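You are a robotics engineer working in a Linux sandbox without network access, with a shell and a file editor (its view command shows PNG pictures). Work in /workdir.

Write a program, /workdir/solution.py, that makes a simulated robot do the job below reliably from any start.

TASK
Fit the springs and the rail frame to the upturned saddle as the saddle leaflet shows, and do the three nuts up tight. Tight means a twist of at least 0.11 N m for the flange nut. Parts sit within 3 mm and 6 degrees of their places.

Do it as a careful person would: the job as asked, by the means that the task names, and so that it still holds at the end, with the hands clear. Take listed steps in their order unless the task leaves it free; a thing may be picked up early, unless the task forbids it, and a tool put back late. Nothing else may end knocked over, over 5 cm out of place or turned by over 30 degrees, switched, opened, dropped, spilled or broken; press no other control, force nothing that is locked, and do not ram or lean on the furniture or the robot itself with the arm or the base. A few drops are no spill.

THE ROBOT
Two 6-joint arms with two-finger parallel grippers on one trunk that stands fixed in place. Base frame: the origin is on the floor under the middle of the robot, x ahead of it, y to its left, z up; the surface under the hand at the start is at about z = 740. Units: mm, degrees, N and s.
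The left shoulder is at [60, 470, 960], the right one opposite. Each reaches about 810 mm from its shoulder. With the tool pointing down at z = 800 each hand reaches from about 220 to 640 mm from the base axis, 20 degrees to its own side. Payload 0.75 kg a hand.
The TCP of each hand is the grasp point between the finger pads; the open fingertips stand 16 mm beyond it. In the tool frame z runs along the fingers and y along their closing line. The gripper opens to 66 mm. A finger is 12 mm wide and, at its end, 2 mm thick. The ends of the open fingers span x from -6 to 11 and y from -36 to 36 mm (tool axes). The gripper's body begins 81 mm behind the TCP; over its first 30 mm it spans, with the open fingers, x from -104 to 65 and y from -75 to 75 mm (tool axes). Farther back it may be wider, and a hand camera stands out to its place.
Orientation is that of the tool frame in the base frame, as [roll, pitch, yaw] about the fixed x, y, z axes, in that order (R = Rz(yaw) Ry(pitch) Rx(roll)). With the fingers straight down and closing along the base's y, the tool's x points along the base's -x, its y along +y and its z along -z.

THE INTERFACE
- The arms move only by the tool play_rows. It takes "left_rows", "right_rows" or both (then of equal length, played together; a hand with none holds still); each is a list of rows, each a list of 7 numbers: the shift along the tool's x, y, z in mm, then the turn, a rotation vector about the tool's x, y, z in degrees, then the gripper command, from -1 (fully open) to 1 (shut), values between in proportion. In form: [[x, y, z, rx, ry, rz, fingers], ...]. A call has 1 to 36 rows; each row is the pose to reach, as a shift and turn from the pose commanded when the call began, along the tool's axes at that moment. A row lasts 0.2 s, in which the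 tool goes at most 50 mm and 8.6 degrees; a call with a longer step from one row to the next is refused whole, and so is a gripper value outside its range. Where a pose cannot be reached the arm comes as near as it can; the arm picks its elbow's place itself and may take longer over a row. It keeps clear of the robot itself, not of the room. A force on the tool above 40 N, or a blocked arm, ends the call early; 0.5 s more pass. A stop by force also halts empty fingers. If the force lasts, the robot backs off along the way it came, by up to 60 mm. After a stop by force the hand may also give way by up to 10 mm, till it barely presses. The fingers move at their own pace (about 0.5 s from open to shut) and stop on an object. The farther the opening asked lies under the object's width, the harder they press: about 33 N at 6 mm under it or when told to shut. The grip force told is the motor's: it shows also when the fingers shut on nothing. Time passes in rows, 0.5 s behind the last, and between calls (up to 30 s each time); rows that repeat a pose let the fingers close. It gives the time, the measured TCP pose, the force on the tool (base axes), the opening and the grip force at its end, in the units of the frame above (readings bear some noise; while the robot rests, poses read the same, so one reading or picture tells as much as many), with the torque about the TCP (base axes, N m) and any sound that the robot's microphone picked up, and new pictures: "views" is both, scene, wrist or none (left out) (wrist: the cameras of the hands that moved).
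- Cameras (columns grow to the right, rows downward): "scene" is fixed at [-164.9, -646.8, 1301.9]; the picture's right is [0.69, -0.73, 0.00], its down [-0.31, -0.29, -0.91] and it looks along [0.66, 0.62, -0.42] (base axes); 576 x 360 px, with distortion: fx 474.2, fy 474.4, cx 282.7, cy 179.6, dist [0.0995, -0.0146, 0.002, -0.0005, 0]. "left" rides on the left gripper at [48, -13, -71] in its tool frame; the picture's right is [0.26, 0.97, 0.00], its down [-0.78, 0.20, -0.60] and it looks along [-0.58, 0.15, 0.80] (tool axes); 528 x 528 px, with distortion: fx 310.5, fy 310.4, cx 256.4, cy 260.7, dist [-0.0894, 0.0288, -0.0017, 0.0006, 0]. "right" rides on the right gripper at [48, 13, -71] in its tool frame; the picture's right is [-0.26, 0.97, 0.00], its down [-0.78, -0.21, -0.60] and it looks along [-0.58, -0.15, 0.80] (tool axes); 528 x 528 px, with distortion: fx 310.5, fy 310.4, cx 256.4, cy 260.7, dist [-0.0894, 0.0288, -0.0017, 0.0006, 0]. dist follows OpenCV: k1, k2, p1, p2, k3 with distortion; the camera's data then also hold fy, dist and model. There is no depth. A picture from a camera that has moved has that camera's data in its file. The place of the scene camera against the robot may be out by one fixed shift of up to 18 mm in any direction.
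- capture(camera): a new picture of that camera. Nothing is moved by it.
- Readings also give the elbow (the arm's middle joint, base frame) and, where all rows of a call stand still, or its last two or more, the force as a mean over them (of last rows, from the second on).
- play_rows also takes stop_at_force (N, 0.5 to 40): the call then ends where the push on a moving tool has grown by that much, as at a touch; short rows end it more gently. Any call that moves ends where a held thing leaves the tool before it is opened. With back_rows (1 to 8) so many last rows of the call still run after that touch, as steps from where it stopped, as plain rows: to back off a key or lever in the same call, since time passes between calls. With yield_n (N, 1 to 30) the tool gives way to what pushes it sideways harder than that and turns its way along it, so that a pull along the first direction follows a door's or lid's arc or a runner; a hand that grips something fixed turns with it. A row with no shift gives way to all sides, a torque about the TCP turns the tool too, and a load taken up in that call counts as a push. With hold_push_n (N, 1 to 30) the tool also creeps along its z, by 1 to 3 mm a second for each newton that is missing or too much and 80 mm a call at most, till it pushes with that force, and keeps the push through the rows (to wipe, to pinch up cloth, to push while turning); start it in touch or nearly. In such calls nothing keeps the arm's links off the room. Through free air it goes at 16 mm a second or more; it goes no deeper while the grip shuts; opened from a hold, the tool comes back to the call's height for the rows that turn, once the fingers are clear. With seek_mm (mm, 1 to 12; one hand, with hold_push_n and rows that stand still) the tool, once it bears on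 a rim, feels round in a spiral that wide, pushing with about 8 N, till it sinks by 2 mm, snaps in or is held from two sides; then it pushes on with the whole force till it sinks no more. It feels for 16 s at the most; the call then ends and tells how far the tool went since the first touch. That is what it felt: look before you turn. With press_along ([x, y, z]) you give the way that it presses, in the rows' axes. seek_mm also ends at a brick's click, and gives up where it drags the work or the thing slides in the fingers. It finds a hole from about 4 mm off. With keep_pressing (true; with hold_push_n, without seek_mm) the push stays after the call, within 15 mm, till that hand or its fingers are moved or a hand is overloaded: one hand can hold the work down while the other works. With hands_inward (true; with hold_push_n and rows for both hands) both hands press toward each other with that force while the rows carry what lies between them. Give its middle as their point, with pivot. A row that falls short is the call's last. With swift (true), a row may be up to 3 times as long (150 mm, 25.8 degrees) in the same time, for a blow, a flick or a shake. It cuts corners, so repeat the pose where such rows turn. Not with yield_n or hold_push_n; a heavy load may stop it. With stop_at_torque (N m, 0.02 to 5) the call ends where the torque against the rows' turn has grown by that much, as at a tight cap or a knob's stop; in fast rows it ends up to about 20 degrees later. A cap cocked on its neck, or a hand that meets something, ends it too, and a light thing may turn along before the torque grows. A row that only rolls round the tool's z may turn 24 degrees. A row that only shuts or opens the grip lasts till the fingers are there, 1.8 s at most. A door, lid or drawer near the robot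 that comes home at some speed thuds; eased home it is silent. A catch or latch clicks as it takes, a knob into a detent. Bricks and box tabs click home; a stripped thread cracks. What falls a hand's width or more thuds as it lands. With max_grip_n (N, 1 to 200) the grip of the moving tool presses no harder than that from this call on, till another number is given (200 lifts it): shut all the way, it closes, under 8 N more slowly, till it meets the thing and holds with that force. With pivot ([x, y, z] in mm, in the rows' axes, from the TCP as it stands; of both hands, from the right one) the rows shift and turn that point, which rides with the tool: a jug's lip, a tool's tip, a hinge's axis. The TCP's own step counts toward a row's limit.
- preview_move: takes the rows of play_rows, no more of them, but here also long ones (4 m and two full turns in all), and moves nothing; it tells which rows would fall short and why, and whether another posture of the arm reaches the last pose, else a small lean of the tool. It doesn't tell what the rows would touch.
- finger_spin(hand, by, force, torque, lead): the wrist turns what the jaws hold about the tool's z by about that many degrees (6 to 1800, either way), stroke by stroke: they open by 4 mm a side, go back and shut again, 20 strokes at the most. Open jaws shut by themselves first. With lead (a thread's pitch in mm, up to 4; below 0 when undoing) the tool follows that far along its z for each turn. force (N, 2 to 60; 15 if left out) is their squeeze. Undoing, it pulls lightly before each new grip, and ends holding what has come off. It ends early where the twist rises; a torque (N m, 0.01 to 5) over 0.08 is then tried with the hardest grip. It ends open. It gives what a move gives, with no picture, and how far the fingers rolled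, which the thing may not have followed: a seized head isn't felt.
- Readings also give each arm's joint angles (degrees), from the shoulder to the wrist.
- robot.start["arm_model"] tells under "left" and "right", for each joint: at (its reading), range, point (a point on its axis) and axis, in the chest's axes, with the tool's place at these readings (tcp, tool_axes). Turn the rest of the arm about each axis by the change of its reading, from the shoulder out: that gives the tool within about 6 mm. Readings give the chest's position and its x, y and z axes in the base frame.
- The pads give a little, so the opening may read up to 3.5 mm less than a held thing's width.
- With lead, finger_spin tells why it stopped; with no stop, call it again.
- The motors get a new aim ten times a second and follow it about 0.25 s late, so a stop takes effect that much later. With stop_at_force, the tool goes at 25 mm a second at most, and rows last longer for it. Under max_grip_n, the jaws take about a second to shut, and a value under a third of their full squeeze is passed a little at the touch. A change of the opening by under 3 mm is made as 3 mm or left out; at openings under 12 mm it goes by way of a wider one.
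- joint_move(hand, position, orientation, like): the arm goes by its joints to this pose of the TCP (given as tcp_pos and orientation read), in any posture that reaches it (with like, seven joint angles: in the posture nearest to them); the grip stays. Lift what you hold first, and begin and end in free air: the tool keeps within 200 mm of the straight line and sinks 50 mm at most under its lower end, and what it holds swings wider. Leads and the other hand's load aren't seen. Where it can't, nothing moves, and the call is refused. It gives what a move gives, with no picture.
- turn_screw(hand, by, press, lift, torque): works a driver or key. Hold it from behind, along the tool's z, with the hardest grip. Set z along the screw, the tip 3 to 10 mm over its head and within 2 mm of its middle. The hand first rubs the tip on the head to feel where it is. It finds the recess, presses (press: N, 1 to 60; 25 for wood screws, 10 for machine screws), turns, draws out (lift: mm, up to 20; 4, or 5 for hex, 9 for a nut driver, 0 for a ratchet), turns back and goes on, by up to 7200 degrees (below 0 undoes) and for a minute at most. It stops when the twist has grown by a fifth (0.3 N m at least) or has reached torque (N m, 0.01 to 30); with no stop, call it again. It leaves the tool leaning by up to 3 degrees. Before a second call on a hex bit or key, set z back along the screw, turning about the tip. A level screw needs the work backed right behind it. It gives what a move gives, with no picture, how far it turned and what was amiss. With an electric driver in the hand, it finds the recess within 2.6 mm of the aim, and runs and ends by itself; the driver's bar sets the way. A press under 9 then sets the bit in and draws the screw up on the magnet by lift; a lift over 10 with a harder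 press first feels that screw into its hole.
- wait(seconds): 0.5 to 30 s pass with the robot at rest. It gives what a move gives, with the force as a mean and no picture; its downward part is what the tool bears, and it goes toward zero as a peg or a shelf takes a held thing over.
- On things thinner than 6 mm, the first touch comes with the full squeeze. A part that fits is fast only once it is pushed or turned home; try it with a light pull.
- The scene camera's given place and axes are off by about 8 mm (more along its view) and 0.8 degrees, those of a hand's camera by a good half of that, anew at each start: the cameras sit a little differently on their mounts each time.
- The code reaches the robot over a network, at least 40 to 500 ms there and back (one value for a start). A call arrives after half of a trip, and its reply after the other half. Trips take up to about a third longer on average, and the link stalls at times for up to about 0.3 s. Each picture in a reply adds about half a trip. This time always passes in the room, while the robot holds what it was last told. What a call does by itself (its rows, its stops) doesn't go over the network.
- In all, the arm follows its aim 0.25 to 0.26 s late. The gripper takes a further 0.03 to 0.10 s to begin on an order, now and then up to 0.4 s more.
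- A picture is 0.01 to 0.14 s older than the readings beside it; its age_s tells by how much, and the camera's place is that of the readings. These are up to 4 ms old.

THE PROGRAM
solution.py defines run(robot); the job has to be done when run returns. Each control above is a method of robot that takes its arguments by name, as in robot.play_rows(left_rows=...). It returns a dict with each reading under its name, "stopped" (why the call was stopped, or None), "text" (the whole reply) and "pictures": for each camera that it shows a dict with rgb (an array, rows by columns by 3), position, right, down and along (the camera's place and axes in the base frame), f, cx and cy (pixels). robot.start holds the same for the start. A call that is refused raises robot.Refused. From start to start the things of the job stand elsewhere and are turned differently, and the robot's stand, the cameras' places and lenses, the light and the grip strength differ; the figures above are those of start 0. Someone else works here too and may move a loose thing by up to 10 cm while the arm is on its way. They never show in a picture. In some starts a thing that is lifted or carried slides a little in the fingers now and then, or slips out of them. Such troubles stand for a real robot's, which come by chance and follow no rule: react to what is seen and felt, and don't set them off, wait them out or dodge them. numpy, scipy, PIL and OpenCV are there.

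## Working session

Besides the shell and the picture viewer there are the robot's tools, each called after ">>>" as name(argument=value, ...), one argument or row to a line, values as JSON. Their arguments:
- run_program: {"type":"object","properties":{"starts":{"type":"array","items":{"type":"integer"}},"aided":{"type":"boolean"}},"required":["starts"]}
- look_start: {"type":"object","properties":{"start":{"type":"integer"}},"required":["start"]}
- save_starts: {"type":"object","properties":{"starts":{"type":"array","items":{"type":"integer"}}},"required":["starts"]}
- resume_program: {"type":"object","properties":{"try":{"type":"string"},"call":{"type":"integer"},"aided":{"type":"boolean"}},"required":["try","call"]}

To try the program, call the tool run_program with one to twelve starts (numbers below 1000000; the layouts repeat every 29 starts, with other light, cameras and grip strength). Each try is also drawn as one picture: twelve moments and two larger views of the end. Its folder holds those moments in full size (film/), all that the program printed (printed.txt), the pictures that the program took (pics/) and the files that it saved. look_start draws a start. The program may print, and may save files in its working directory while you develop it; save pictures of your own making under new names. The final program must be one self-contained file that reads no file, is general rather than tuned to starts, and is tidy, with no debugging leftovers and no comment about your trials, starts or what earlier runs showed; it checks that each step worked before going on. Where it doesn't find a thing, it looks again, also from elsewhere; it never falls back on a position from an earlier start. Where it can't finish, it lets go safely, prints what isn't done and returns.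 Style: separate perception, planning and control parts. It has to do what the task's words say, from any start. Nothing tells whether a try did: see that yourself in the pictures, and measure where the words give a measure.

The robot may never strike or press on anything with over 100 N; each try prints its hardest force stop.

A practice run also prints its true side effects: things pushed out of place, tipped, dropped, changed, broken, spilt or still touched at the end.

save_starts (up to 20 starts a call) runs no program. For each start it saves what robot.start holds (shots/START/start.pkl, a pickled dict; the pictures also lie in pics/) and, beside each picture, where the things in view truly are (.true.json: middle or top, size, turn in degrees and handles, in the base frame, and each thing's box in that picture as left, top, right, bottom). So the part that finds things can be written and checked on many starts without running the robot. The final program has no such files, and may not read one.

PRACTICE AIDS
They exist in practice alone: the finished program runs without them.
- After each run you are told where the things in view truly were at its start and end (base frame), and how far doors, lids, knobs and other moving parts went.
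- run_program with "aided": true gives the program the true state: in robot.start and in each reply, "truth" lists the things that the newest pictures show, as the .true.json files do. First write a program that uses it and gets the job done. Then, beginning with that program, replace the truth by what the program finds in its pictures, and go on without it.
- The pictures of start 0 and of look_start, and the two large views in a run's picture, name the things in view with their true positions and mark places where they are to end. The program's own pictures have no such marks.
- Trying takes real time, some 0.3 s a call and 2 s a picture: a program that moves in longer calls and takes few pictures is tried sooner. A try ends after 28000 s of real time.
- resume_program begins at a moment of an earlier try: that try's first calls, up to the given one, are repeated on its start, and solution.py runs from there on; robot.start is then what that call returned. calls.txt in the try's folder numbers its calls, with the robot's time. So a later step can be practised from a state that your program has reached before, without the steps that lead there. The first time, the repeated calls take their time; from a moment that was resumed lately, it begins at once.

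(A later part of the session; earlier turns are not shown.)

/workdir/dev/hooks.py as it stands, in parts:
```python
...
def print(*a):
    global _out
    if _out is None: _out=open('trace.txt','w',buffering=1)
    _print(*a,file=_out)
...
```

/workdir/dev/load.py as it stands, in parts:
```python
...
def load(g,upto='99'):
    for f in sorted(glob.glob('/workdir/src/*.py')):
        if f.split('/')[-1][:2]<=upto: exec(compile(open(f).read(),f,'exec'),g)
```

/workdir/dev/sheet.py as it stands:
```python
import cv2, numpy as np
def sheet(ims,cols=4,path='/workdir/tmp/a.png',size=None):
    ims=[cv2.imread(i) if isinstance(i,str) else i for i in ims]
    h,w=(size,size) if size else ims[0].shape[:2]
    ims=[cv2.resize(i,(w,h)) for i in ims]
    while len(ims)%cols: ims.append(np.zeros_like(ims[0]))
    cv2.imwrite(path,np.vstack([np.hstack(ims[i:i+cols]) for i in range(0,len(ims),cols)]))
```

View /workdir/runs/040_start273/film.png

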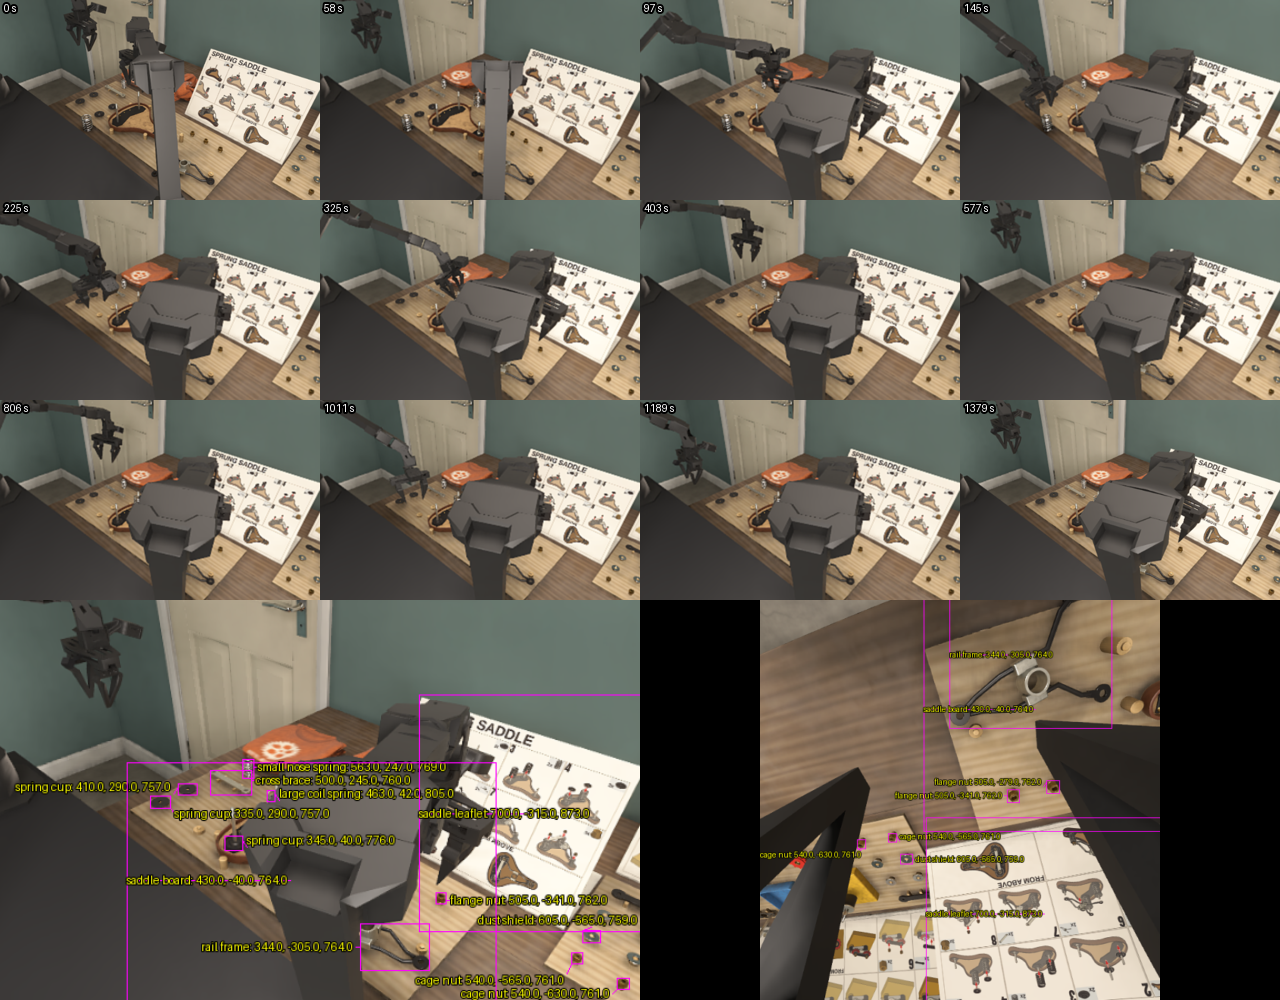

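View /workdir/runs/040_start275/film.png

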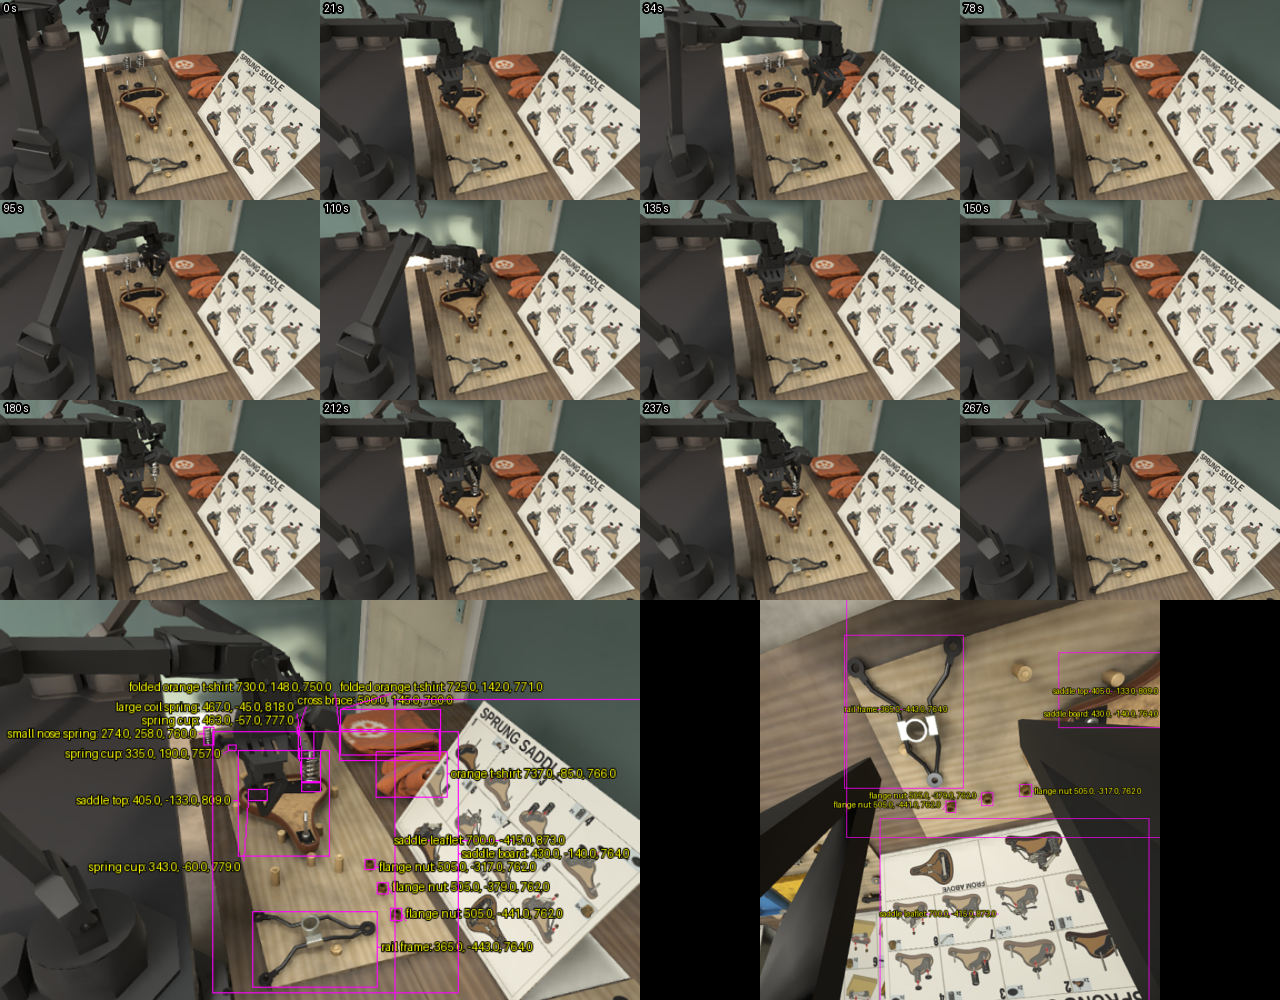

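```bash
cd /workdir; cat src/85_handling.py
```

```text
# ======================================================================================
# Control: taking a part and putting it in its place
# ======================================================================================


class Handling:
    """One arm's work on one part, along a planned move."""

    # How far a part may sit off in the fingers, along and about the tool's axes: as taken, and after a slide.
    # A slide cannot be seen on a spring, which looks the same a coil further on, or on the small nut.
    USUAL_PLAY = [(1.0, 0.4, 1.0, 1.0, 2.5, 1.0), (3.0, 0.5, 3.0, 1.5, 8.0, 3.0)]
    PLAY = {NUT: [(0.6, 0.4, 0.5, 1.0, 1.0, 1.0)],
            **dict.fromkeys((LARGE_SPRING, NOSE_SPRING), [(0.3, 0.4, 0.3, 0.8, 0.3, 0.3)])}

    def __init__(self, move):
        self.move, self.arm, self.scene, self.part = move, move.arm, move.arm.scene, move.source.part
        self.kind, self.grips = self.part.kind, move.source.grips
        self.steady_hold, self.anchor, self.place = None, None, None
        self.aimed = move.source.where @ move.grip      # the tool's pose at the berth in hand

    # ---- taking

    def take(self):
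        arm, part, grip = self.arm, self.part, self.move.grip
        part.pose = self.move.source.where
        arm.grip = -1.0
        self._resight(arm.travel(within_reach(arm, self._before_grip(55)), 25, look=True), 4.0)
        arm.grip = grip_for(self.grips.opening)
        cover = part.surface()[0][:, 2].max() - carry(part.pose @ grip, FINGERTIP)[2]
        self._resight(arm.go(self._before_grip(np.clip(cover + 5, 10, 18)), step=15, look=True), 1.5, close=True)
        target = part.pose @ grip
        for attempt in range(3):
            arm.go(target, step=8, learn=attempt == 0)
            if length((inverse(target) @ arm.tool)[:3, 3] * (0.8, 0.5, 1)) < 1.5:
                break
        arm.set_opening(0)
        self.scene.loose.remove(part)
        arm.held, arm.hold = part, inverse(arm.tool) @ part.pose
        arm.hold[1, 3] = inverse(grip)[1, 3]
        self.steady_hold = arm.hold
        self._check_grip()
        self._find_in_hand(arm.rise(30, look=True))

    def _before_grip(self, distance):
        """The tool that far from its grip: along the part's own axis if it stands, even aslant, else straight above."""
        way = self.part.pose[:3, 2] if self.part.pose[2, 2] > 0.7 else Z_AXIS
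        return shifted(self.part.pose @ self.move.grip, distance * way)

    def _resight(self, picture, doubt, close=False):
        fit = self.scene.pin_down(self.part, [picture], doubt)
        standing_spring = not self.part.sharp and not self.part.lying
        glinting = 0.2 if self.kind is NUT and self.part.lying else 0.1 * (close and standing_spring)
        if fit.share < self.part.least_share - glinting:
            raise Setback(f"the {self.kind.name} is not where it was")
        if self.part.sharp or standing_spring or unit(fit.pose[:3, 3] - picture.eye)[2] < -0.75:
            self.part.pose = fit.pose

    @property
    def gripped(self):
        return self.arm.held is self.part and -4.5 < self.arm.opening - self.grips.width < 3.0

    def _check_grip(self):
        if not self.gripped:
            raise Setback(f"the {self.kind.name} is not held rightly")

    def _find_in_hand(self, picture):
        """Measures how the part sits in the fingers, also if it has slid. Tells whether it was seen there."""
        arm = self.arm
        self._check_grip()
        tool = picture.pose @ inverse(arm.mount)
        where = tool @ nudged(arm.hold, 0.5 * twist_between(arm.hold, self.steady_hold))

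        def fit_within(sigmas):
            spread = np.kron(np.eye(2), tool[:3, :3]) * sigmas
            spread[:3] += np.radians(np.cross(spread[3:].T, where[:3, 3] - carry(tool, FINGERTIP))).T
            return fit_body(self.part.at(where), [picture], self.scene.bodies(), spread)

        fits = [fit_within(sigmas) for sigmas in self.PLAY.get(self.kind, self.USUAL_PLAY)]
        near, wide = fits[0], fits[-1]
        if wide.share > max(near.share + 0.12, self.kind.least_share) and wide.support > near.support:
            arm.hold = self.steady_hold = inverse(tool) @ wide.pose
        elif near.share > 0.8 * self.kind.least_share:
            arm.hold = inverse(tool) @ near.pose
        return max(near.share, wide.share) > 0.7 * self.kind.least_share

    # ---- putting

    def put_on(self, step):
        """Puts the part on the saddle and lets go. Gives a picture of the place."""
        self._head_for(self.scene.saddle, self.move.goal, step.gates[0] - step.drop + 18)
        step.tried = True
        for gate in step.gates:
            self._thread(gate - step.drop)
        self._lower(4.0)
        self._let_go()
        self.scene.saddle_touched()
        return self.arm.rise(35, look=True)

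    def set_down(self, goal):
        """Stands the part on the board."""
        self._head_for(self.scene.board, goal, 40)
        self._align(9, 4.0)
        self._lower(1.0)
        self._let_go()
        self.scene.loose.append(self.part)
        self._resight(self.arm.rise(45, look=True), 2.0)

    def tip_out(self):
        """Lets the part go aslant just over the board, so that it falls on its other side."""
        self._head_for(self.scene.board, self.move.goal, 30)
        self.arm.go(self._tool_for(0), step=10)
        self._let_go()
        self.arm.rise(45)

    def _head_for(self, anchor, goal, height):
        self.anchor, self.place = anchor, inverse(anchor.pose) @ goal
        self.place = pose(self.place[:3, 3], turn(swing(self.place[:3, 2], Z_AXIS) * (anchor is self.scene.saddle))
                          @ self.place[:3, :3])
        self.aimed = goal @ self.move.grip
        self.arm.travel(self._tool_for(height * Z_AXIS), 12)

    def _goal(self, shift):
        return shifted(self.anchor.pose @ self.place, shift)

    def _tool_for(self, shift):
        return within_reach(self.arm, self._goal(shift) @ inverse(self.arm.hold))

    @property
    def _where(self):
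        return self.arm.tool @ self.arm.hold

    @property
    def _offset(self):
        """Of the held part from its place."""
        return self._where[:3, 3] - self._goal(0)[:3, 3]

    @property
    def _height(self):
        """Over its place, of whichever eye of the held part is the last to get onto its stud."""
        eyes = np.array(EYES.get(self.kind, [(0, 0, 0)]), float)
        return float(np.max((carry(self._where, eyes) - carry(self._goal(0), eyes))[:, 2] + eyes[:, 2]))

    def _align(self, height, tolerance, line=lambda height: height * Z_AXIS):
        """Brings the part to about a height over its place, and there onto a line that leads to it."""
        arm = self.arm
        picture = arm.go(self._tool_for(line(height)), step=10, look=True)
        for tries_left in range(5, -1, -1):
            self._find_in_hand(picture)
            miss = twist_between(self._where, self._goal(line(self._offset[2])))
            twist = miss[5] if self.kind.period > 60 else 0.0
            posed = -2.5 < self._offset[2] - height < 4 and length(miss[3:5]) < 3
            if (posed and length(np.r_[miss[:2], twist]) < tolerance) or not tries_left:
                break
            if posed and length(miss[:2]) < 4:
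                picture = arm.nudge(self._where[:3, 3], miss[:3], twist)
            else:
                picture = arm.go(self._tool_for(line(height)), step=10, look=True)
        if length(miss[:2]) > tolerance + 3:
            raise Setback(f"the {self.kind.name} cannot be brought over its place")

    def _thread(self, gate):
        """Gets the part over what it meets at the height `gate`, trying round about if it does not go."""
        arm, ahead = self.arm, bearing(-self.arm.tool[:3, 0])
        tolerance, search, passed, play = (0.7, 1.1, 3.5, 4.5) if self.part.sharp else (1.2, 2.2, 2.3, 7.0)
        for aside in [np.zeros(3)] + [search * spin(2, ahead + angle)[:, 0] for angle in (0, 180, 60, 240, 120, 300)]:
            way = arm.dip_way(self._goal(gate * Z_AXIS)[:3, 3])
            self._align(gate + 4.5, tolerance, lambda height: aside + (gate - 1) * Z_AXIS + (gate - 1 - height) * way)
            seen = self._dip(self._height - gate + 9)
            if seen and -passed <= self._height - gate < -1.2:
                seen = self._dip(8)
            if seen and self._height < gate - passed and length(self._offset[:2]) < play:
                return
            arm.rise(gate + 8 - self._offset[2])
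        raise Setback(f"the {self.kind.name} does not go onto its stud")

    def _dip(self, depth):
        self.scene.saddle_touched()
        return self._find_in_hand(self.arm.dip(self._where[:3, 3], depth))

    def _lower(self, slack):
        """Lowers the part to its place, pushing a little more if it stops short."""
        for push in (0, 4):
            if self._offset[2] > slack * (0.5 if push == 0 else 1):
                self.scene.saddle_touched()
                self._find_in_hand(self.arm.go(self._tool_for(-push * Z_AXIS), step=6, learn=False, look=True))

    def _let_go(self):
        arm = self.arm
        self.part.pose = self._where
        arm.follow([arm.joints, arm.joints], learn=False)
        arm.set_opening(self.grips.opening)
        arm.held = None
```

```bash
cd /workdir; cat dev/picsheet.py; ls runs/040_start273/pics | grep -c png; ls runs/040_start275/pics | grep png | tr '\n' ' '; echo; cat runs/040_start275/calls.txt | sed -n 55,112p | tr '\n' ';'; echo; sed -n 50,125p runs/040_start273/calls.txt | tr '\n' ';'; ls runs/040_start273/pics | grep png | head -80 | tr '\n' ' '; cat runs/040_start273/pics/$(ls runs/040_start273/pics | grep json | head -1)
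```

```text
# sheet.py RUN first last [cols] [size]
import sys, glob, cv2, numpy as np
run, a, b = sys.argv[1], int(sys.argv[2]), int(sys.argv[3]); cols = int(sys.argv[4]) if len(sys.argv)>4 else 5; size=int(sys.argv[5]) if len(sys.argv)>5 else 300
ims=[]
for p in sorted(glob.glob(f'/workdir/runs/{run}/pics/*.png')):
    n=p.split('/')[-1]
    if a<=int(n[:3])<=b:
        im=cv2.resize(cv2.imread(p),(size,size),interpolation=cv2.INTER_AREA); cv2.putText(im,n[:5],(4,18),0,0.6,(0,255,255),2); ims.append(im)
while len(ims)%cols: ims.append(np.zeros_like(ims[0]))
cv2.imwrite(sys.argv[6] if len(sys.argv)>6 else '/workdir/tmp/a.png',np.vstack([np.hstack(ims[i:i+cols]) for i in range(0,len(ims),cols)]))
313
000_left.png 000_right.png 000_scene.png 003_left.png 004_left.png 006_left.png 007_left.png 009_left.png 013_right.png 014_right.png 016_right.png 017_right.png 019_right.png 022_left.png 023_left.png 025_left.png 028_right.png 030_right.png 034_right.png 037_right.png 038_right.png 039_right.png 041_right.png 042_right.png 043_right.png 047_right.png 050_left.png 051_left.png 058_left.png 060_left.png 062_left.png 063_left.png 064_left.png 065_left.png 067_left.png 070_left.png 072_left.png 073_left.png 077_left.png 080_left.png 081_left.png 082_left.png 083_left.png 085_left.png 087_left.png 088_left.png 091_left.png 092_left.png 093_left.png 094_left.png 096_left.png 098_left.png 099_left.png 100_left.png 101_left.png 102_left.png 103_left.png 106_left.png 107_left.png 108_left.png 110_left.png 111_left.png 113_left.png 114_left.png 115_left.png 116_left.png 117_left.png 119_left.png 121_left.png 122_left.png 
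55 170.7 s play_rows;56 172.3 s play_rows;57 174.8 s play_rows;58 179.7 s play_rows;59 181.6 s play_rows;60 183.3 s play_rows;61 186.4 s play_rows;62 189.6 s play_rows;63 192.4 s play_rows;64 194.3 s play_rows;65 196.2 s play_rows;66 198.9 s play_rows;67 200.8 s play_rows;68 202.5 s play_rows;69 204.2 s play_rows;70 205.9 s play_rows;71 208.8 s play_rows;72 210.8 s play_rows;73 212.4 s play_rows;74 214.5 s play_rows;75 216.2 s play_rows;76 217.9 s play_rows;77 219.6 s play_rows;78 221.4 s play_rows;79 224.1 s play_rows;80 226.0 s play_rows;81 227.5 s play_rows;82 229.2 s play_rows;83 232.1 s play_rows;84 234.1 s play_rows;85 235.6 s play_rows;86 237.3 s play_rows;87 239.0 s play_rows;88 240.7 s play_rows;89 242.4 s play_rows;90 244.1 s play_rows;91 246.8 s play_rows;92 248.8 s play_rows;93 250.3 s play_rows;94 252.0 s play_rows;95 255.0 s play_rows;96 256.9 s play_rows;97 260.2 s play_rows;98 265.1 s play_rows;
50 152.2 s play_rows;51 153.7 s play_rows;52 155.9 s play_rows;53 158.2 s play_rows;54 159.0 s play_rows;55 161.2 s play_rows;56 162.0 s joint_move;57 164.7 s play_rows;58 167.7 s play_rows;59 170.6 s play_rows;60 173.8 s play_rows;61 176.7 s play_rows;62 180.4 s play_rows;63 183.4 s play_rows;64 186.4 s play_rows;65 189.3 s play_rows;66 194.7 s play_rows;67 198.5 s play_rows;68 202.3 s play_rows;69 224.7 s play_rows;70 227.5 s play_rows;71 230.3 s play_rows;72 233.2 s play_rows;73 235.9 s play_rows;74 238.7 s play_rows;75 241.5 s play_rows;76 244.1 s play_rows;77 246.8 s play_rows;78 255.6 s play_rows;79 258.4 s play_rows;80 261.1 s play_rows;81 263.9 s play_rows;82 266.7 s play_rows;83 269.4 s play_rows;84 272.2 s play_rows;85 275.0 s play_rows;86 277.7 s play_rows;87 280.5 s play_rows;88 290.9 s play_rows;89 295.8 s play_rows;90 298.4 s play_rows;91 300.9 s play_rows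;92 302.0 s play_rows;93 304.2 s play_rows;94 307.4 s play_rows;95 309.4 s play_rows;96 312.2 s play_rows;97 315.7 s play_rows;98 317.4 s play_rows;99 320.0 s play_rows;100 321.7 s play_rows;101 322.7 s play_rows;102 324.9 s play_rows;103 327.9 s play_rows;104 331.5 s play_rows;105 335.1 s play_rows;106 339.4 s play_rows;107 342.4 s play_rows;108 345.4 s play_rows;109 348.6 s play_rows;110 351.6 s play_rows;111 355.2 s play_rows;112 358.2 s play_rows;113 361.2 s play_rows;114 364.2 s play_rows;115 380.5 s play_rows;116 383.3 s play_rows;117 386.1 s play_rows;118 388.9 s play_rows;119 391.6 s play_rows;120 394.4 s play_rows;121 397.0 s play_rows;122 399.9 s play_rows;123 402.6 s play_rows;124 410.9 s play_rows;125 413.5 s play_rows;000_left.png 000_right.png 000_scene.png 003_left.png 004_left.png 006_left.png 007_left.png 009_left.png 013_right.png 014_right.png 016_right.png 017_right.png 019_right.png 020_right.png 022_right.png 023_right.png 027_left.png 028_left.png 032_left.png 035_left.png 037_left.png 038_left.png 039_left.png 041_left.png 042_left.png 046_left.png 047_left.png 049_left.png 053_left.png 055_left.png 057_left.png 058_left.png 059_left.png 063_left.png 064_left.png 066_left.png 071_left.png 077_left.png 078_left.png 079_left.png 081_left.png 083_right.png 085_right.png 086_right.png 087_right.png 088_left.png 090_left.png 091_left.png 092_left.png 094_left.png 095_left.png 096_left.png 097_left.png 098_left.png 100_left.png 101_left.png 102_left.png 105_right.png 106_right.png 107_right.png 108_right.png 109_right.png 111_right.png 112_right.png 113_right.png 114_right.png 117_left.png 118_left.png 121_left.png 124_left.png 125_left.png 126_left.png 127_left.png 128_left.png 131_left.png 133_left.png 134_left.png 135_left.png 136_left.png 137_left.png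 {"position": [306.8, 209.2, 1121.4], "right": [-0.2544, 0.967, 0.0124], "down": [0.7824, 0.1983, 0.5904], "along": [0.5684, 0.1599, -0.8071], "f": 310.5, "cx": 256.4, "cy": 260.7, "fy": 310.4, "dist": [-0.0894, 0.0288, -0.0017, 0.0006, 0], "model": "radial", "age_s": 0.103}
```

```bash
cd /workdir; python3 dev/picsheet.py 040_start273 41 95 5 320 tmp/a.png; python3 dev/picsheet.py 040_start275 50 122 7 260 tmp/b.png
```

```text
(no output)
```

View /workdir/tmp/a.png

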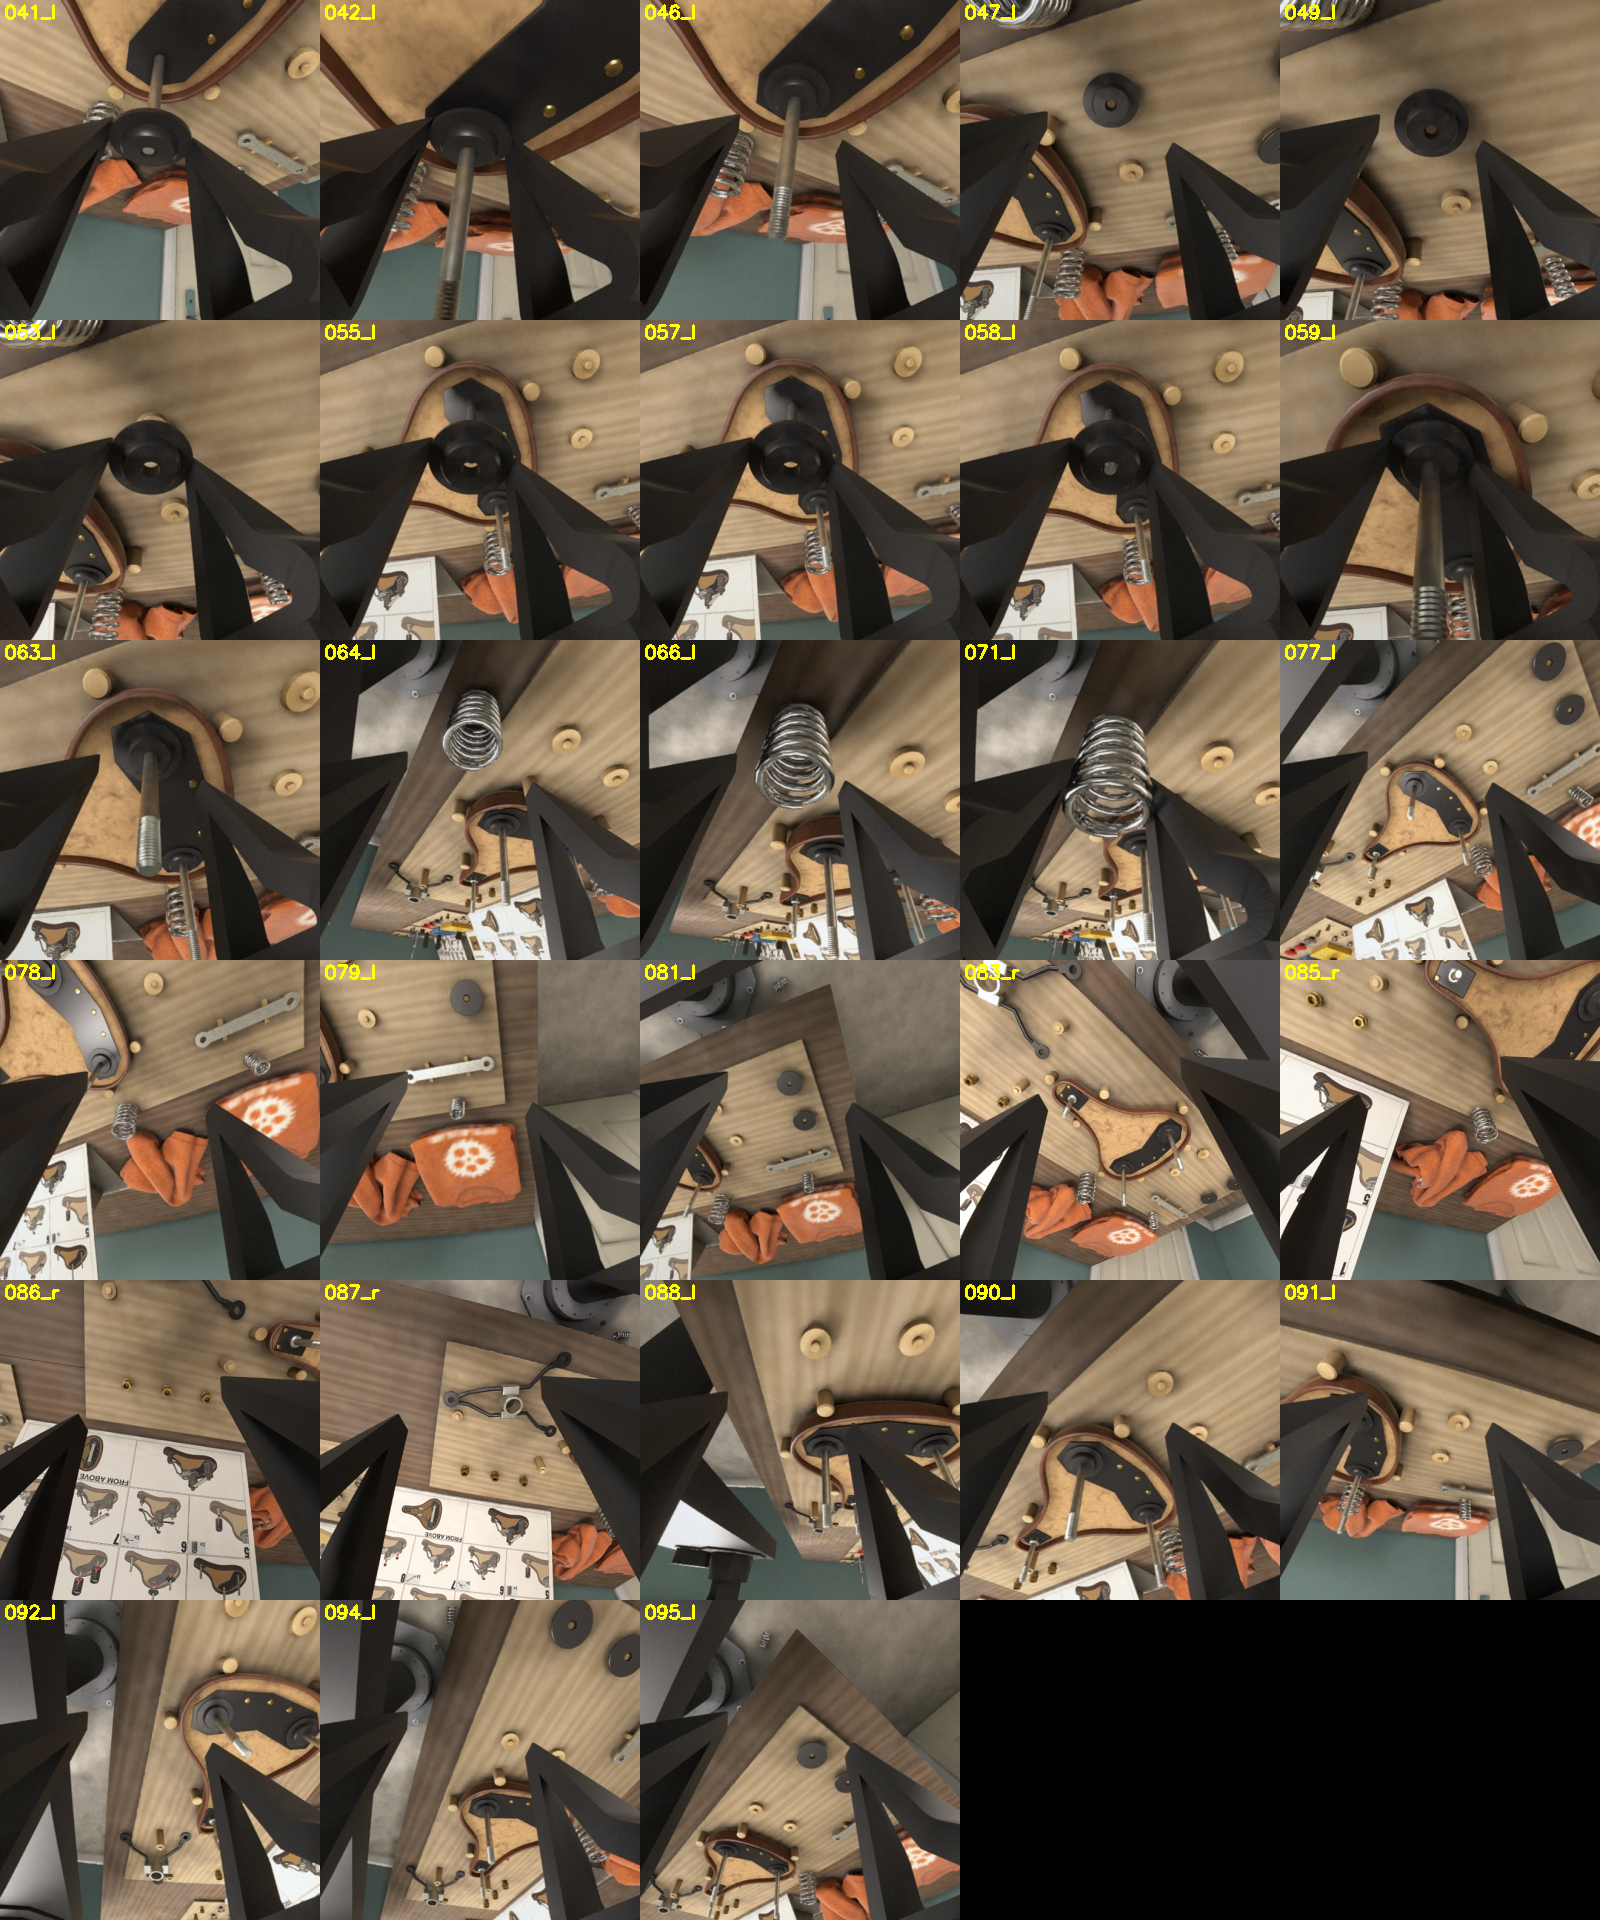

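View /workdir/tmp/b.png

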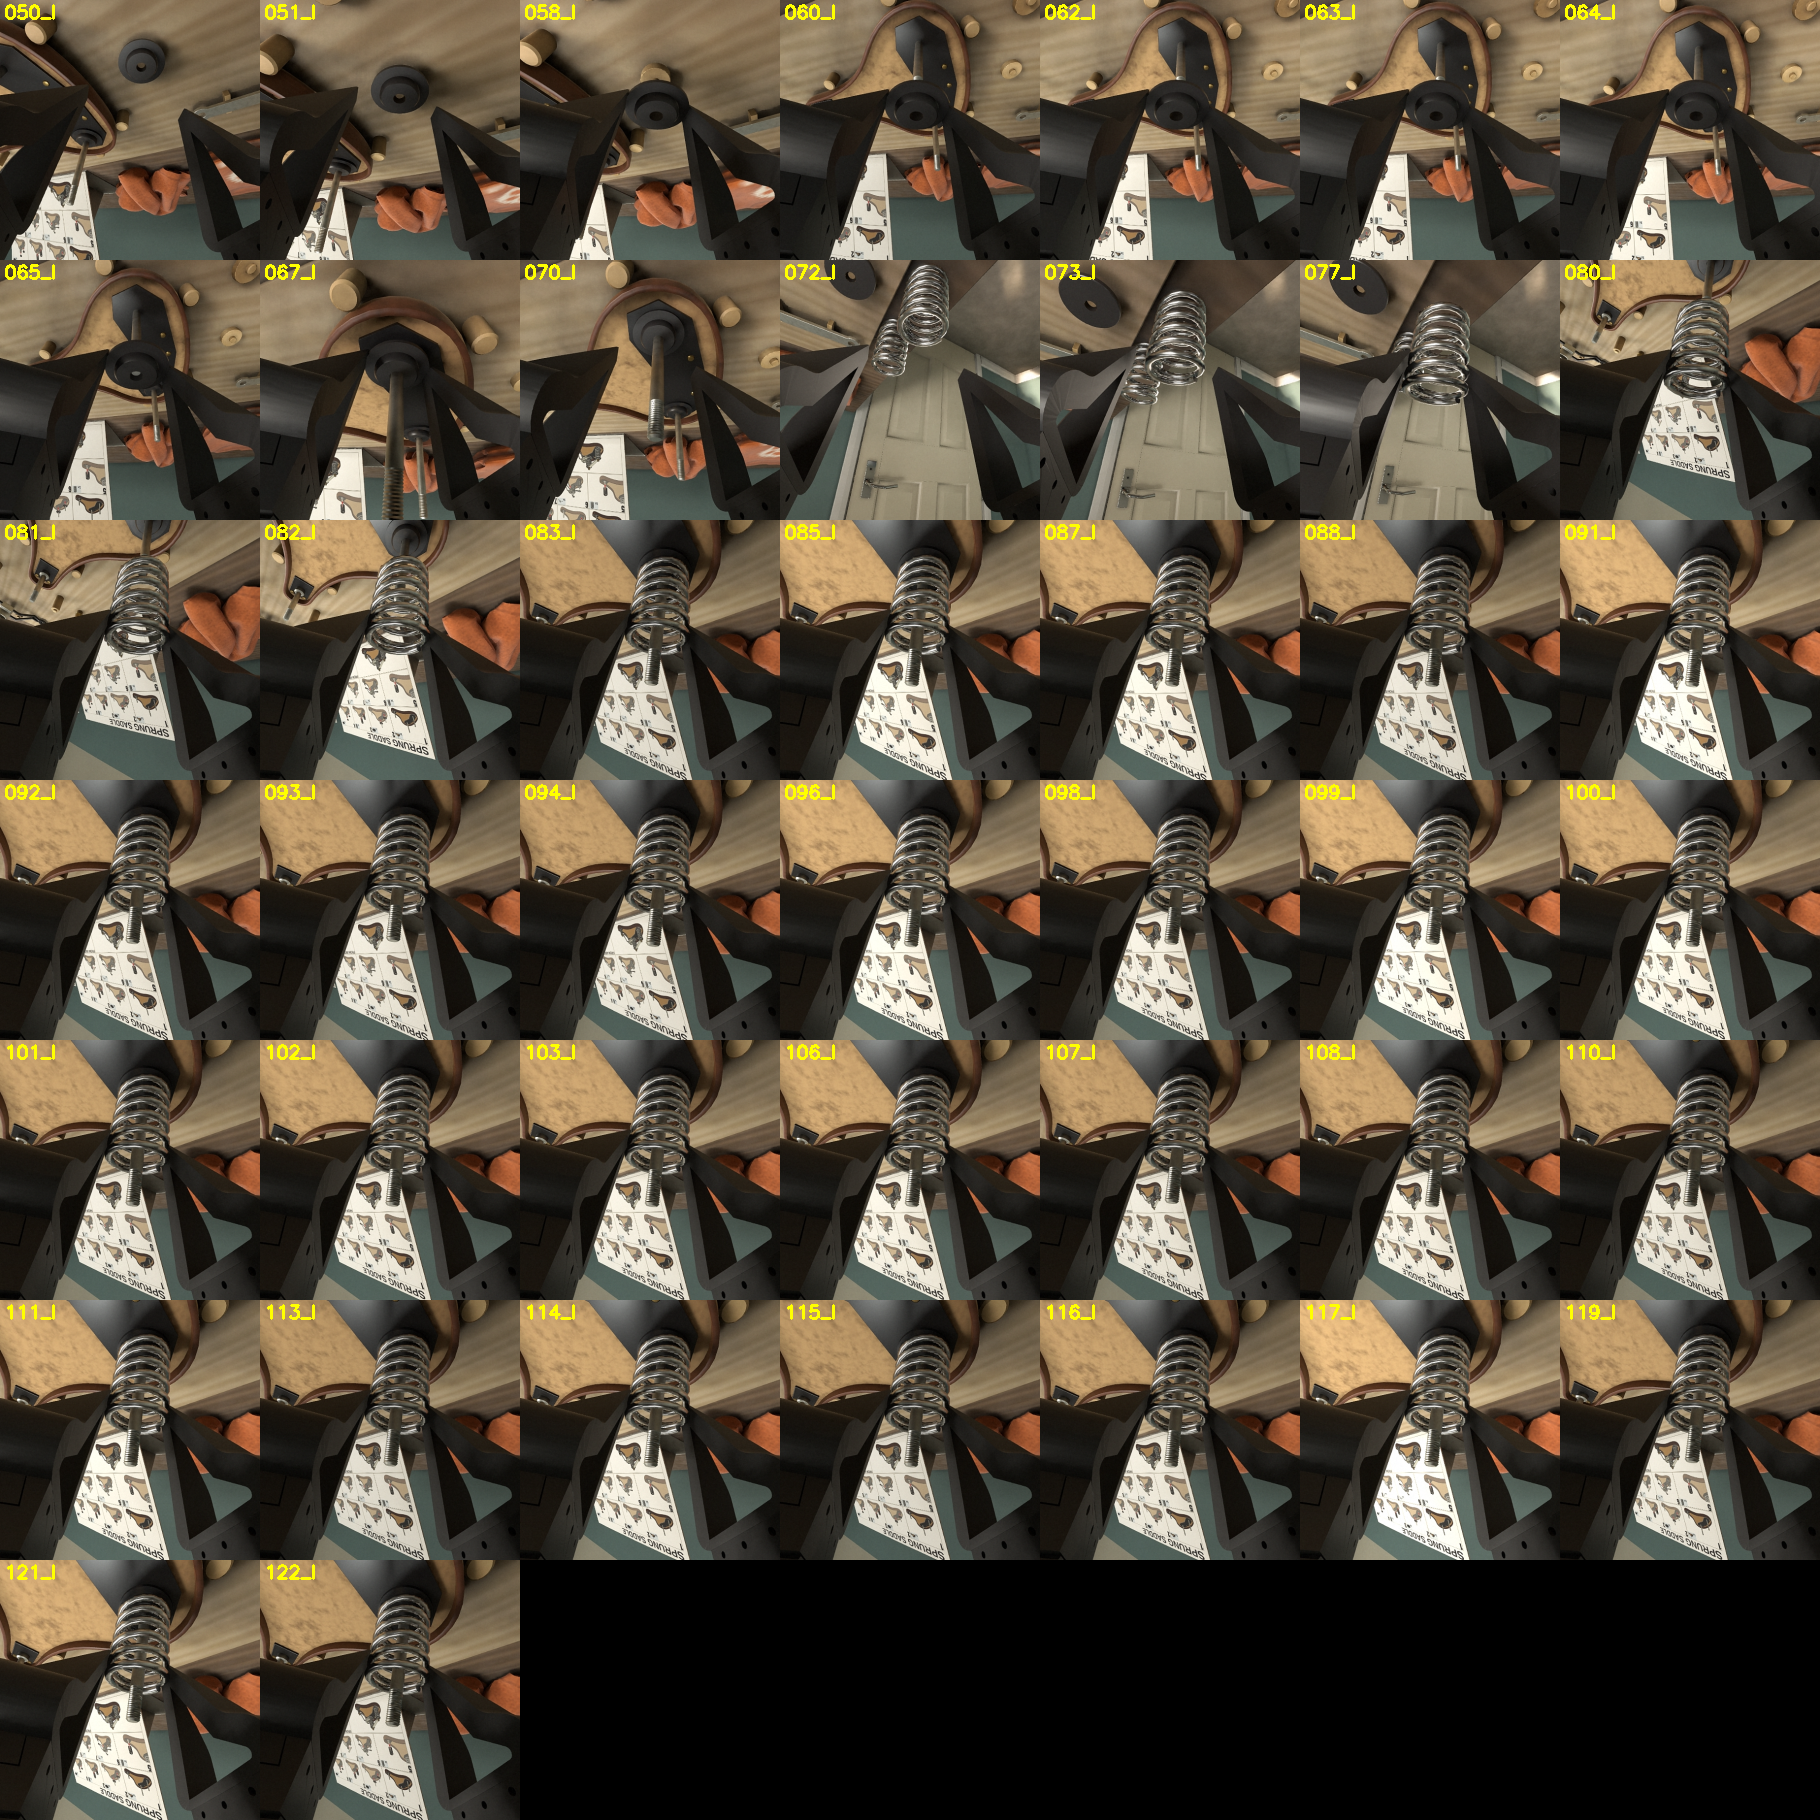

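```bash
cd /workdir; ls dev; cat dev/load.py; cat runs/036_start260/solution.py | head -20; cat dev/build.sh; for n in 082 083 085 087 088 091 092 093 094 096 098 099 100 101 102 103 106 107 108 110 111 113 114 115 116 117 119 121 122; do python3 -c "
import json;d=json.load(open('runs/040_start275/pics/${n}_left.json'));print('$n',d['position'],d['along'])"; done
```

```text
__pycache__
base.py
build.sh
click.py
curve.py
curve2.py
curvetest.py
dev_solution.py
draw.py
drops.py
droptest.py
err.py
fingerfit.py
geo.py
geofit.py
hooks.py
kin.py
load.py
nutsheet.py
nuttest.py
off.py
ov.py
picsheet.py
plot.py
sfm.py
sheet.py
springtest.py
t.sh
t_col.py
t_cup.py
t_cup2.py
t_detect.py
t_disc.py
t_disc2.py
t_disc3.py
t_disc4.py
t_disc5.py
t_fall.py
t_fing.py
t_frame.py
t_fric.py
t_fric2.py
t_fric3.py
t_fric4.py
t_hand.py
t_hold.py
t_hold2.py
t_hold3.py
t_lay.py
t_lay2.py
t_leaf.py
t_mount2.py
t_mount3.py
t_mount4.py
t_mounts.py
t_nut.py
t_nutmodel.py
t_nuts.py
t_ortho.py
t_pick.py
t_plan.py
t_reach.py
t_refit.py
t_ring.py
t_seat.py
t_seat2.py
t_seat3.py
t_slide.py
t_slide2.py
t_slide3.py
t_slips.py
t_sp.py
t_spig.py
t_spring.py
t_thread.py
t_tight.py
t_tip.py
t_z.py
t_zoomfit.py
tiptest.py
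travel.py
unused.py
verify.py
zv.py
import glob,sys
def source(upto='99'):
    return ''.join(open(f).read() for f in sorted(glob.glob('/workdir/src/*.py')) if f.split('/')[-1][:2]<=upto)
def load(g,upto='99'):
    for f in sorted(glob.glob('/workdir/src/*.py')):
        if f.split('/')[-1][:2]<=upto: exec(compile(open(f).read(),f,'exec'),g)
import sys; sys.path.insert(0,'/workdir/dev')
import load, hooks; load.load(globals())
open('source.py','w').write(load.source())
run_job=run
def run(robot): hooks.main(globals(),robot)
#!/bin/bash
cd /workdir && python3 -c "
import sys; sys.path.insert(0,'dev'); import load
open('solution.py','w').write(load.source())"
python3 -m pyflakes solution.py 2>/dev/null; wc -l solution.py
082 [413.7, 3.1, 931.9] [0.5878, -0.6909, -0.4209]
083 [414.3, 1.9, 869.4] [0.6059, -0.692, -0.3923]
085 [414.4, 1.2, 868.6] [0.6082, -0.6915, -0.3897]
087 [415.2, 0.3, 868.8] [0.6044, -0.6915, -0.3956]
088 [415.5, 0.2, 868.4] [0.6052, -0.6916, -0.3942]
091 [413.3, 3.0, 868.4] [0.6036, -0.6955, -0.3897]
092 [413.4, 2.7, 870.2] [0.6044, -0.6935, -0.3922]
093 [413.2, 3.2, 872.1] [0.6015, -0.6906, -0.4016]
094 [413.4, 2.6, 869.0] [0.6034, -0.6895, -0.4005]
096 [412.2, 3.1, 868.2] [0.6182, -0.6812, -0.3922]
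098 [412.4, 2.7, 869.8] [0.617, -0.6818, -0.3929]
099 [412.2, 2.7, 868.5] [0.6186, -0.6826, -0.3891]
100 [412.1, 2.7, 868.2] [0.6188, -0.6829, -0.3884]
101 [412.1, 2.7, 868.4] [0.6185, -0.683, -0.3885]
102 [412.0, 2.7, 868.4] [0.6186, -0.683, -0.3884]
103 [412.4, 2.7, 868.1] [0.6192, -0.6814, -0.3902]
106 [411.3, 4.0, 868.7] [0.6177, -0.6821, -0.3916]
107 [411.5, 4.6, 871.0] [0.612, -0.6833, -0.398]
108 [412.3, 4.4, 868.9] [0.6114, -0.6853, -0.3958]
110 [411.3, 5.4, 869.1] [0.6158, -0.6813, -0.3958]
111 [411.2, 5.4, 869.1] [0.6153, -0.6821, -0.3953]
113 [411.3, 5.3, 869.3] [0.6155, -0.6821, -0.3949]
114 [411.1, 5.4, 868.7] [0.6156, -0.6823, -0.3944]
115 [411.1, 5.6, 868.6] [0.6156, -0.6824, -0.394]
116 [411.1, 5.6, 868.4] [0.6161, -0.6827, -0.3929]
117 [412.1, 3.9, 868.2] [0.6183, -0.6817, -0.3913]
119 [411.9, 2.7, 870.8] [0.6216, -0.6761, -0.3957]
121 [411.5, 2.3, 871.4] [0.6197, -0.6757, -0.3991]
122 [412.2, 2.5, 868.7] [0.6187, -0.6783, -0.3964]
```

```bash
cd /workdir; sed -n 203,270p src/80_arm.py; sed -n 318,420p src/70_planning.py
```

```text
    # ---- seeing

    def picture(self):
        """The picture of the last reply, at the pose that the readings suggest."""
        picture = Picture(self.reply["pictures"][self.side])
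        if self.opening > 60 and self.held is None and len(self.finger_views) < 6:
            self.finger_views.append((copy.copy(picture), self.opening))
            self.mount = fit_mount(self.side, self.finger_views)
        picture.pose = self.errors.camera(self.joints)
        picture.free = free_of_fingers(picture, self.mount, self.opening)
        return picture

    def see(self):
        """The picture of the last reply, placed by what it shows of the board."""
        picture, errors = self.picture(), self.errors
        fit = self.scene.locate_camera(picture, errors.spread(self.joints), self._held_before)
        if fit.count > 150 and fit.share < 0.36:
            errors = errors.doubting_base(10, 3)
            fit = self.scene.locate_camera(picture, errors.spread(self.joints), self._held_before)
            if fit.share < 0.45:
                self.oriented = False
                raise Setback("the board is not where it was")
        if fit.share >= 0.36 and fit.support > 25:
            self.errors, picture.pose = errors, fit.pose
            errors.learn(self.joints, fit)
            self.scene.follow_saddle(fit)
        self.scene.judge_wood(picture, self.wood)
        self.wood = picture.wood
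        return picture

    def _held_before(self, camera):
        return [self.held.at(camera @ inverse(self.mount) @ self.hold)] if self.held else []

    def look(self, place=True):
        self._play([self.aim], views="wrist")
        return self.see() if place else None

    def find_board(self):
        """Looks for the saddle in the last picture, with no knowledge of where the board is."""
        picture, best = self.picture(), None
        picture.pose = self.linkage.tool(self.joints) @ self.mount
        for _, saddle in saddle_guesses(picture):
            errors = ArmErrors(self.linkage, self.mount, self.scene.saddle.pose @ inverse(saddle)).doubting_base(10, 5)
            picture.pose = errors.camera(self.joints)
            fit = self.scene.locate_camera(picture, errors.spread(self.joints))
            if fit.share > 0.52 and fit.support > (best[0].support if best else 160):
                best = fit, errors
        if best:
            self.errors, self.oriented = best[1], True
            self.errors.learn(self.joints, best[0])


                    self.last = self.first - sweep


class Skyline:
    """The height of whatever stands within a margin of each place."""

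    CELL, LOW, SHAPE = 4.0, np.array([-420.0, -720.0]), (220, 360)

    def __init__(self, balls, margin, least=0.0):
        heights = np.full(self.SHAPE, least, np.float32)
        np.maximum.at(heights, self._cells(balls), balls[:, 2] + balls[:, 3])
        size = 2 * int((margin + 6) / self.CELL) + 1
        self.heights = cv2.dilate(heights, cv2.getStructuringElement(cv2.MORPH_ELLIPSE, (size, size))) + margin

    def _cells(self, points):
        return tuple(np.clip(np.rint((points[:, :2] - self.LOW) / self.CELL).astype(int), 0, np.array(self.SHAPE) - 1).T)

    def shortfall(self, points):
        return float((self.heights[self._cells(points)] - points[:, 2]).max())


def hand_points(hand, opening):
    """Points all over the lower side of the hand."""
    def edges(corners):
        return np.concatenate([along(a, b, 14) for a, b in itertools.combinations(corners, 2)] + [corners])

    return np.concatenate([finger_points(edges(corners), opening) for corners in FINGER_CORNERS]
                          + [edges(corners) for corners in hand.pieces])


def way_over(arm, end, balls, margin):
    """Joint angles from where the arm is to a pose, arching over the obstacles with what it holds."""
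    points = hand_points(arm.hand, arm.opening)
    if arm.held:
        points = np.r_[points, arm.held.at(arm.hold).surface()[0]]
    tools = np.array([arm.tool_for(joints) for joints in straight_path(arm, arm.tool, end)])
    skyline = Skyline(balls, margin, LARGE_SPRING.height - 5)
    heights = np.array([tool[2, 3] + max(skyline.shortfall(carry(tool, points)), 0) for tool in tools])
    heights = np.minimum(np.maximum.accumulate(heights), np.maximum.accumulate(heights[::-1])[::-1])
    run = np.r_[0, np.cumsum(np.linalg.norm(np.diff(tools[:, :2, 3], axis=0), axis=1))]
    heights = np.maximum(heights, (heights - 1.5 * np.abs(run[:, None] - run)).max(1))
    tools = [within_reach(arm, raised(tool, height - tool[2, 3])) for tool, height in zip(tools, heights)]
    return [arm.joints, *(arm.joints_for(tool) for tool in tools), arm.joints_for(end)]


def within_reach(arm, tool):
    """The pose, leaned outward about the fingertips as far as the arm needs to reach it."""
    tip = carry(tool, FINGERTIP)
    axis = np.cross(unit((tip - arm.shoulder) * (1, 1, 0)), Z_AXIS)
    leaned = (turned_about(tool, tip, angle * axis) for angle in range(0, 40))
    return next((option for option in leaned if arm.joints_for(option)[2] > LEAST_ELBOW - 4), tool)
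```

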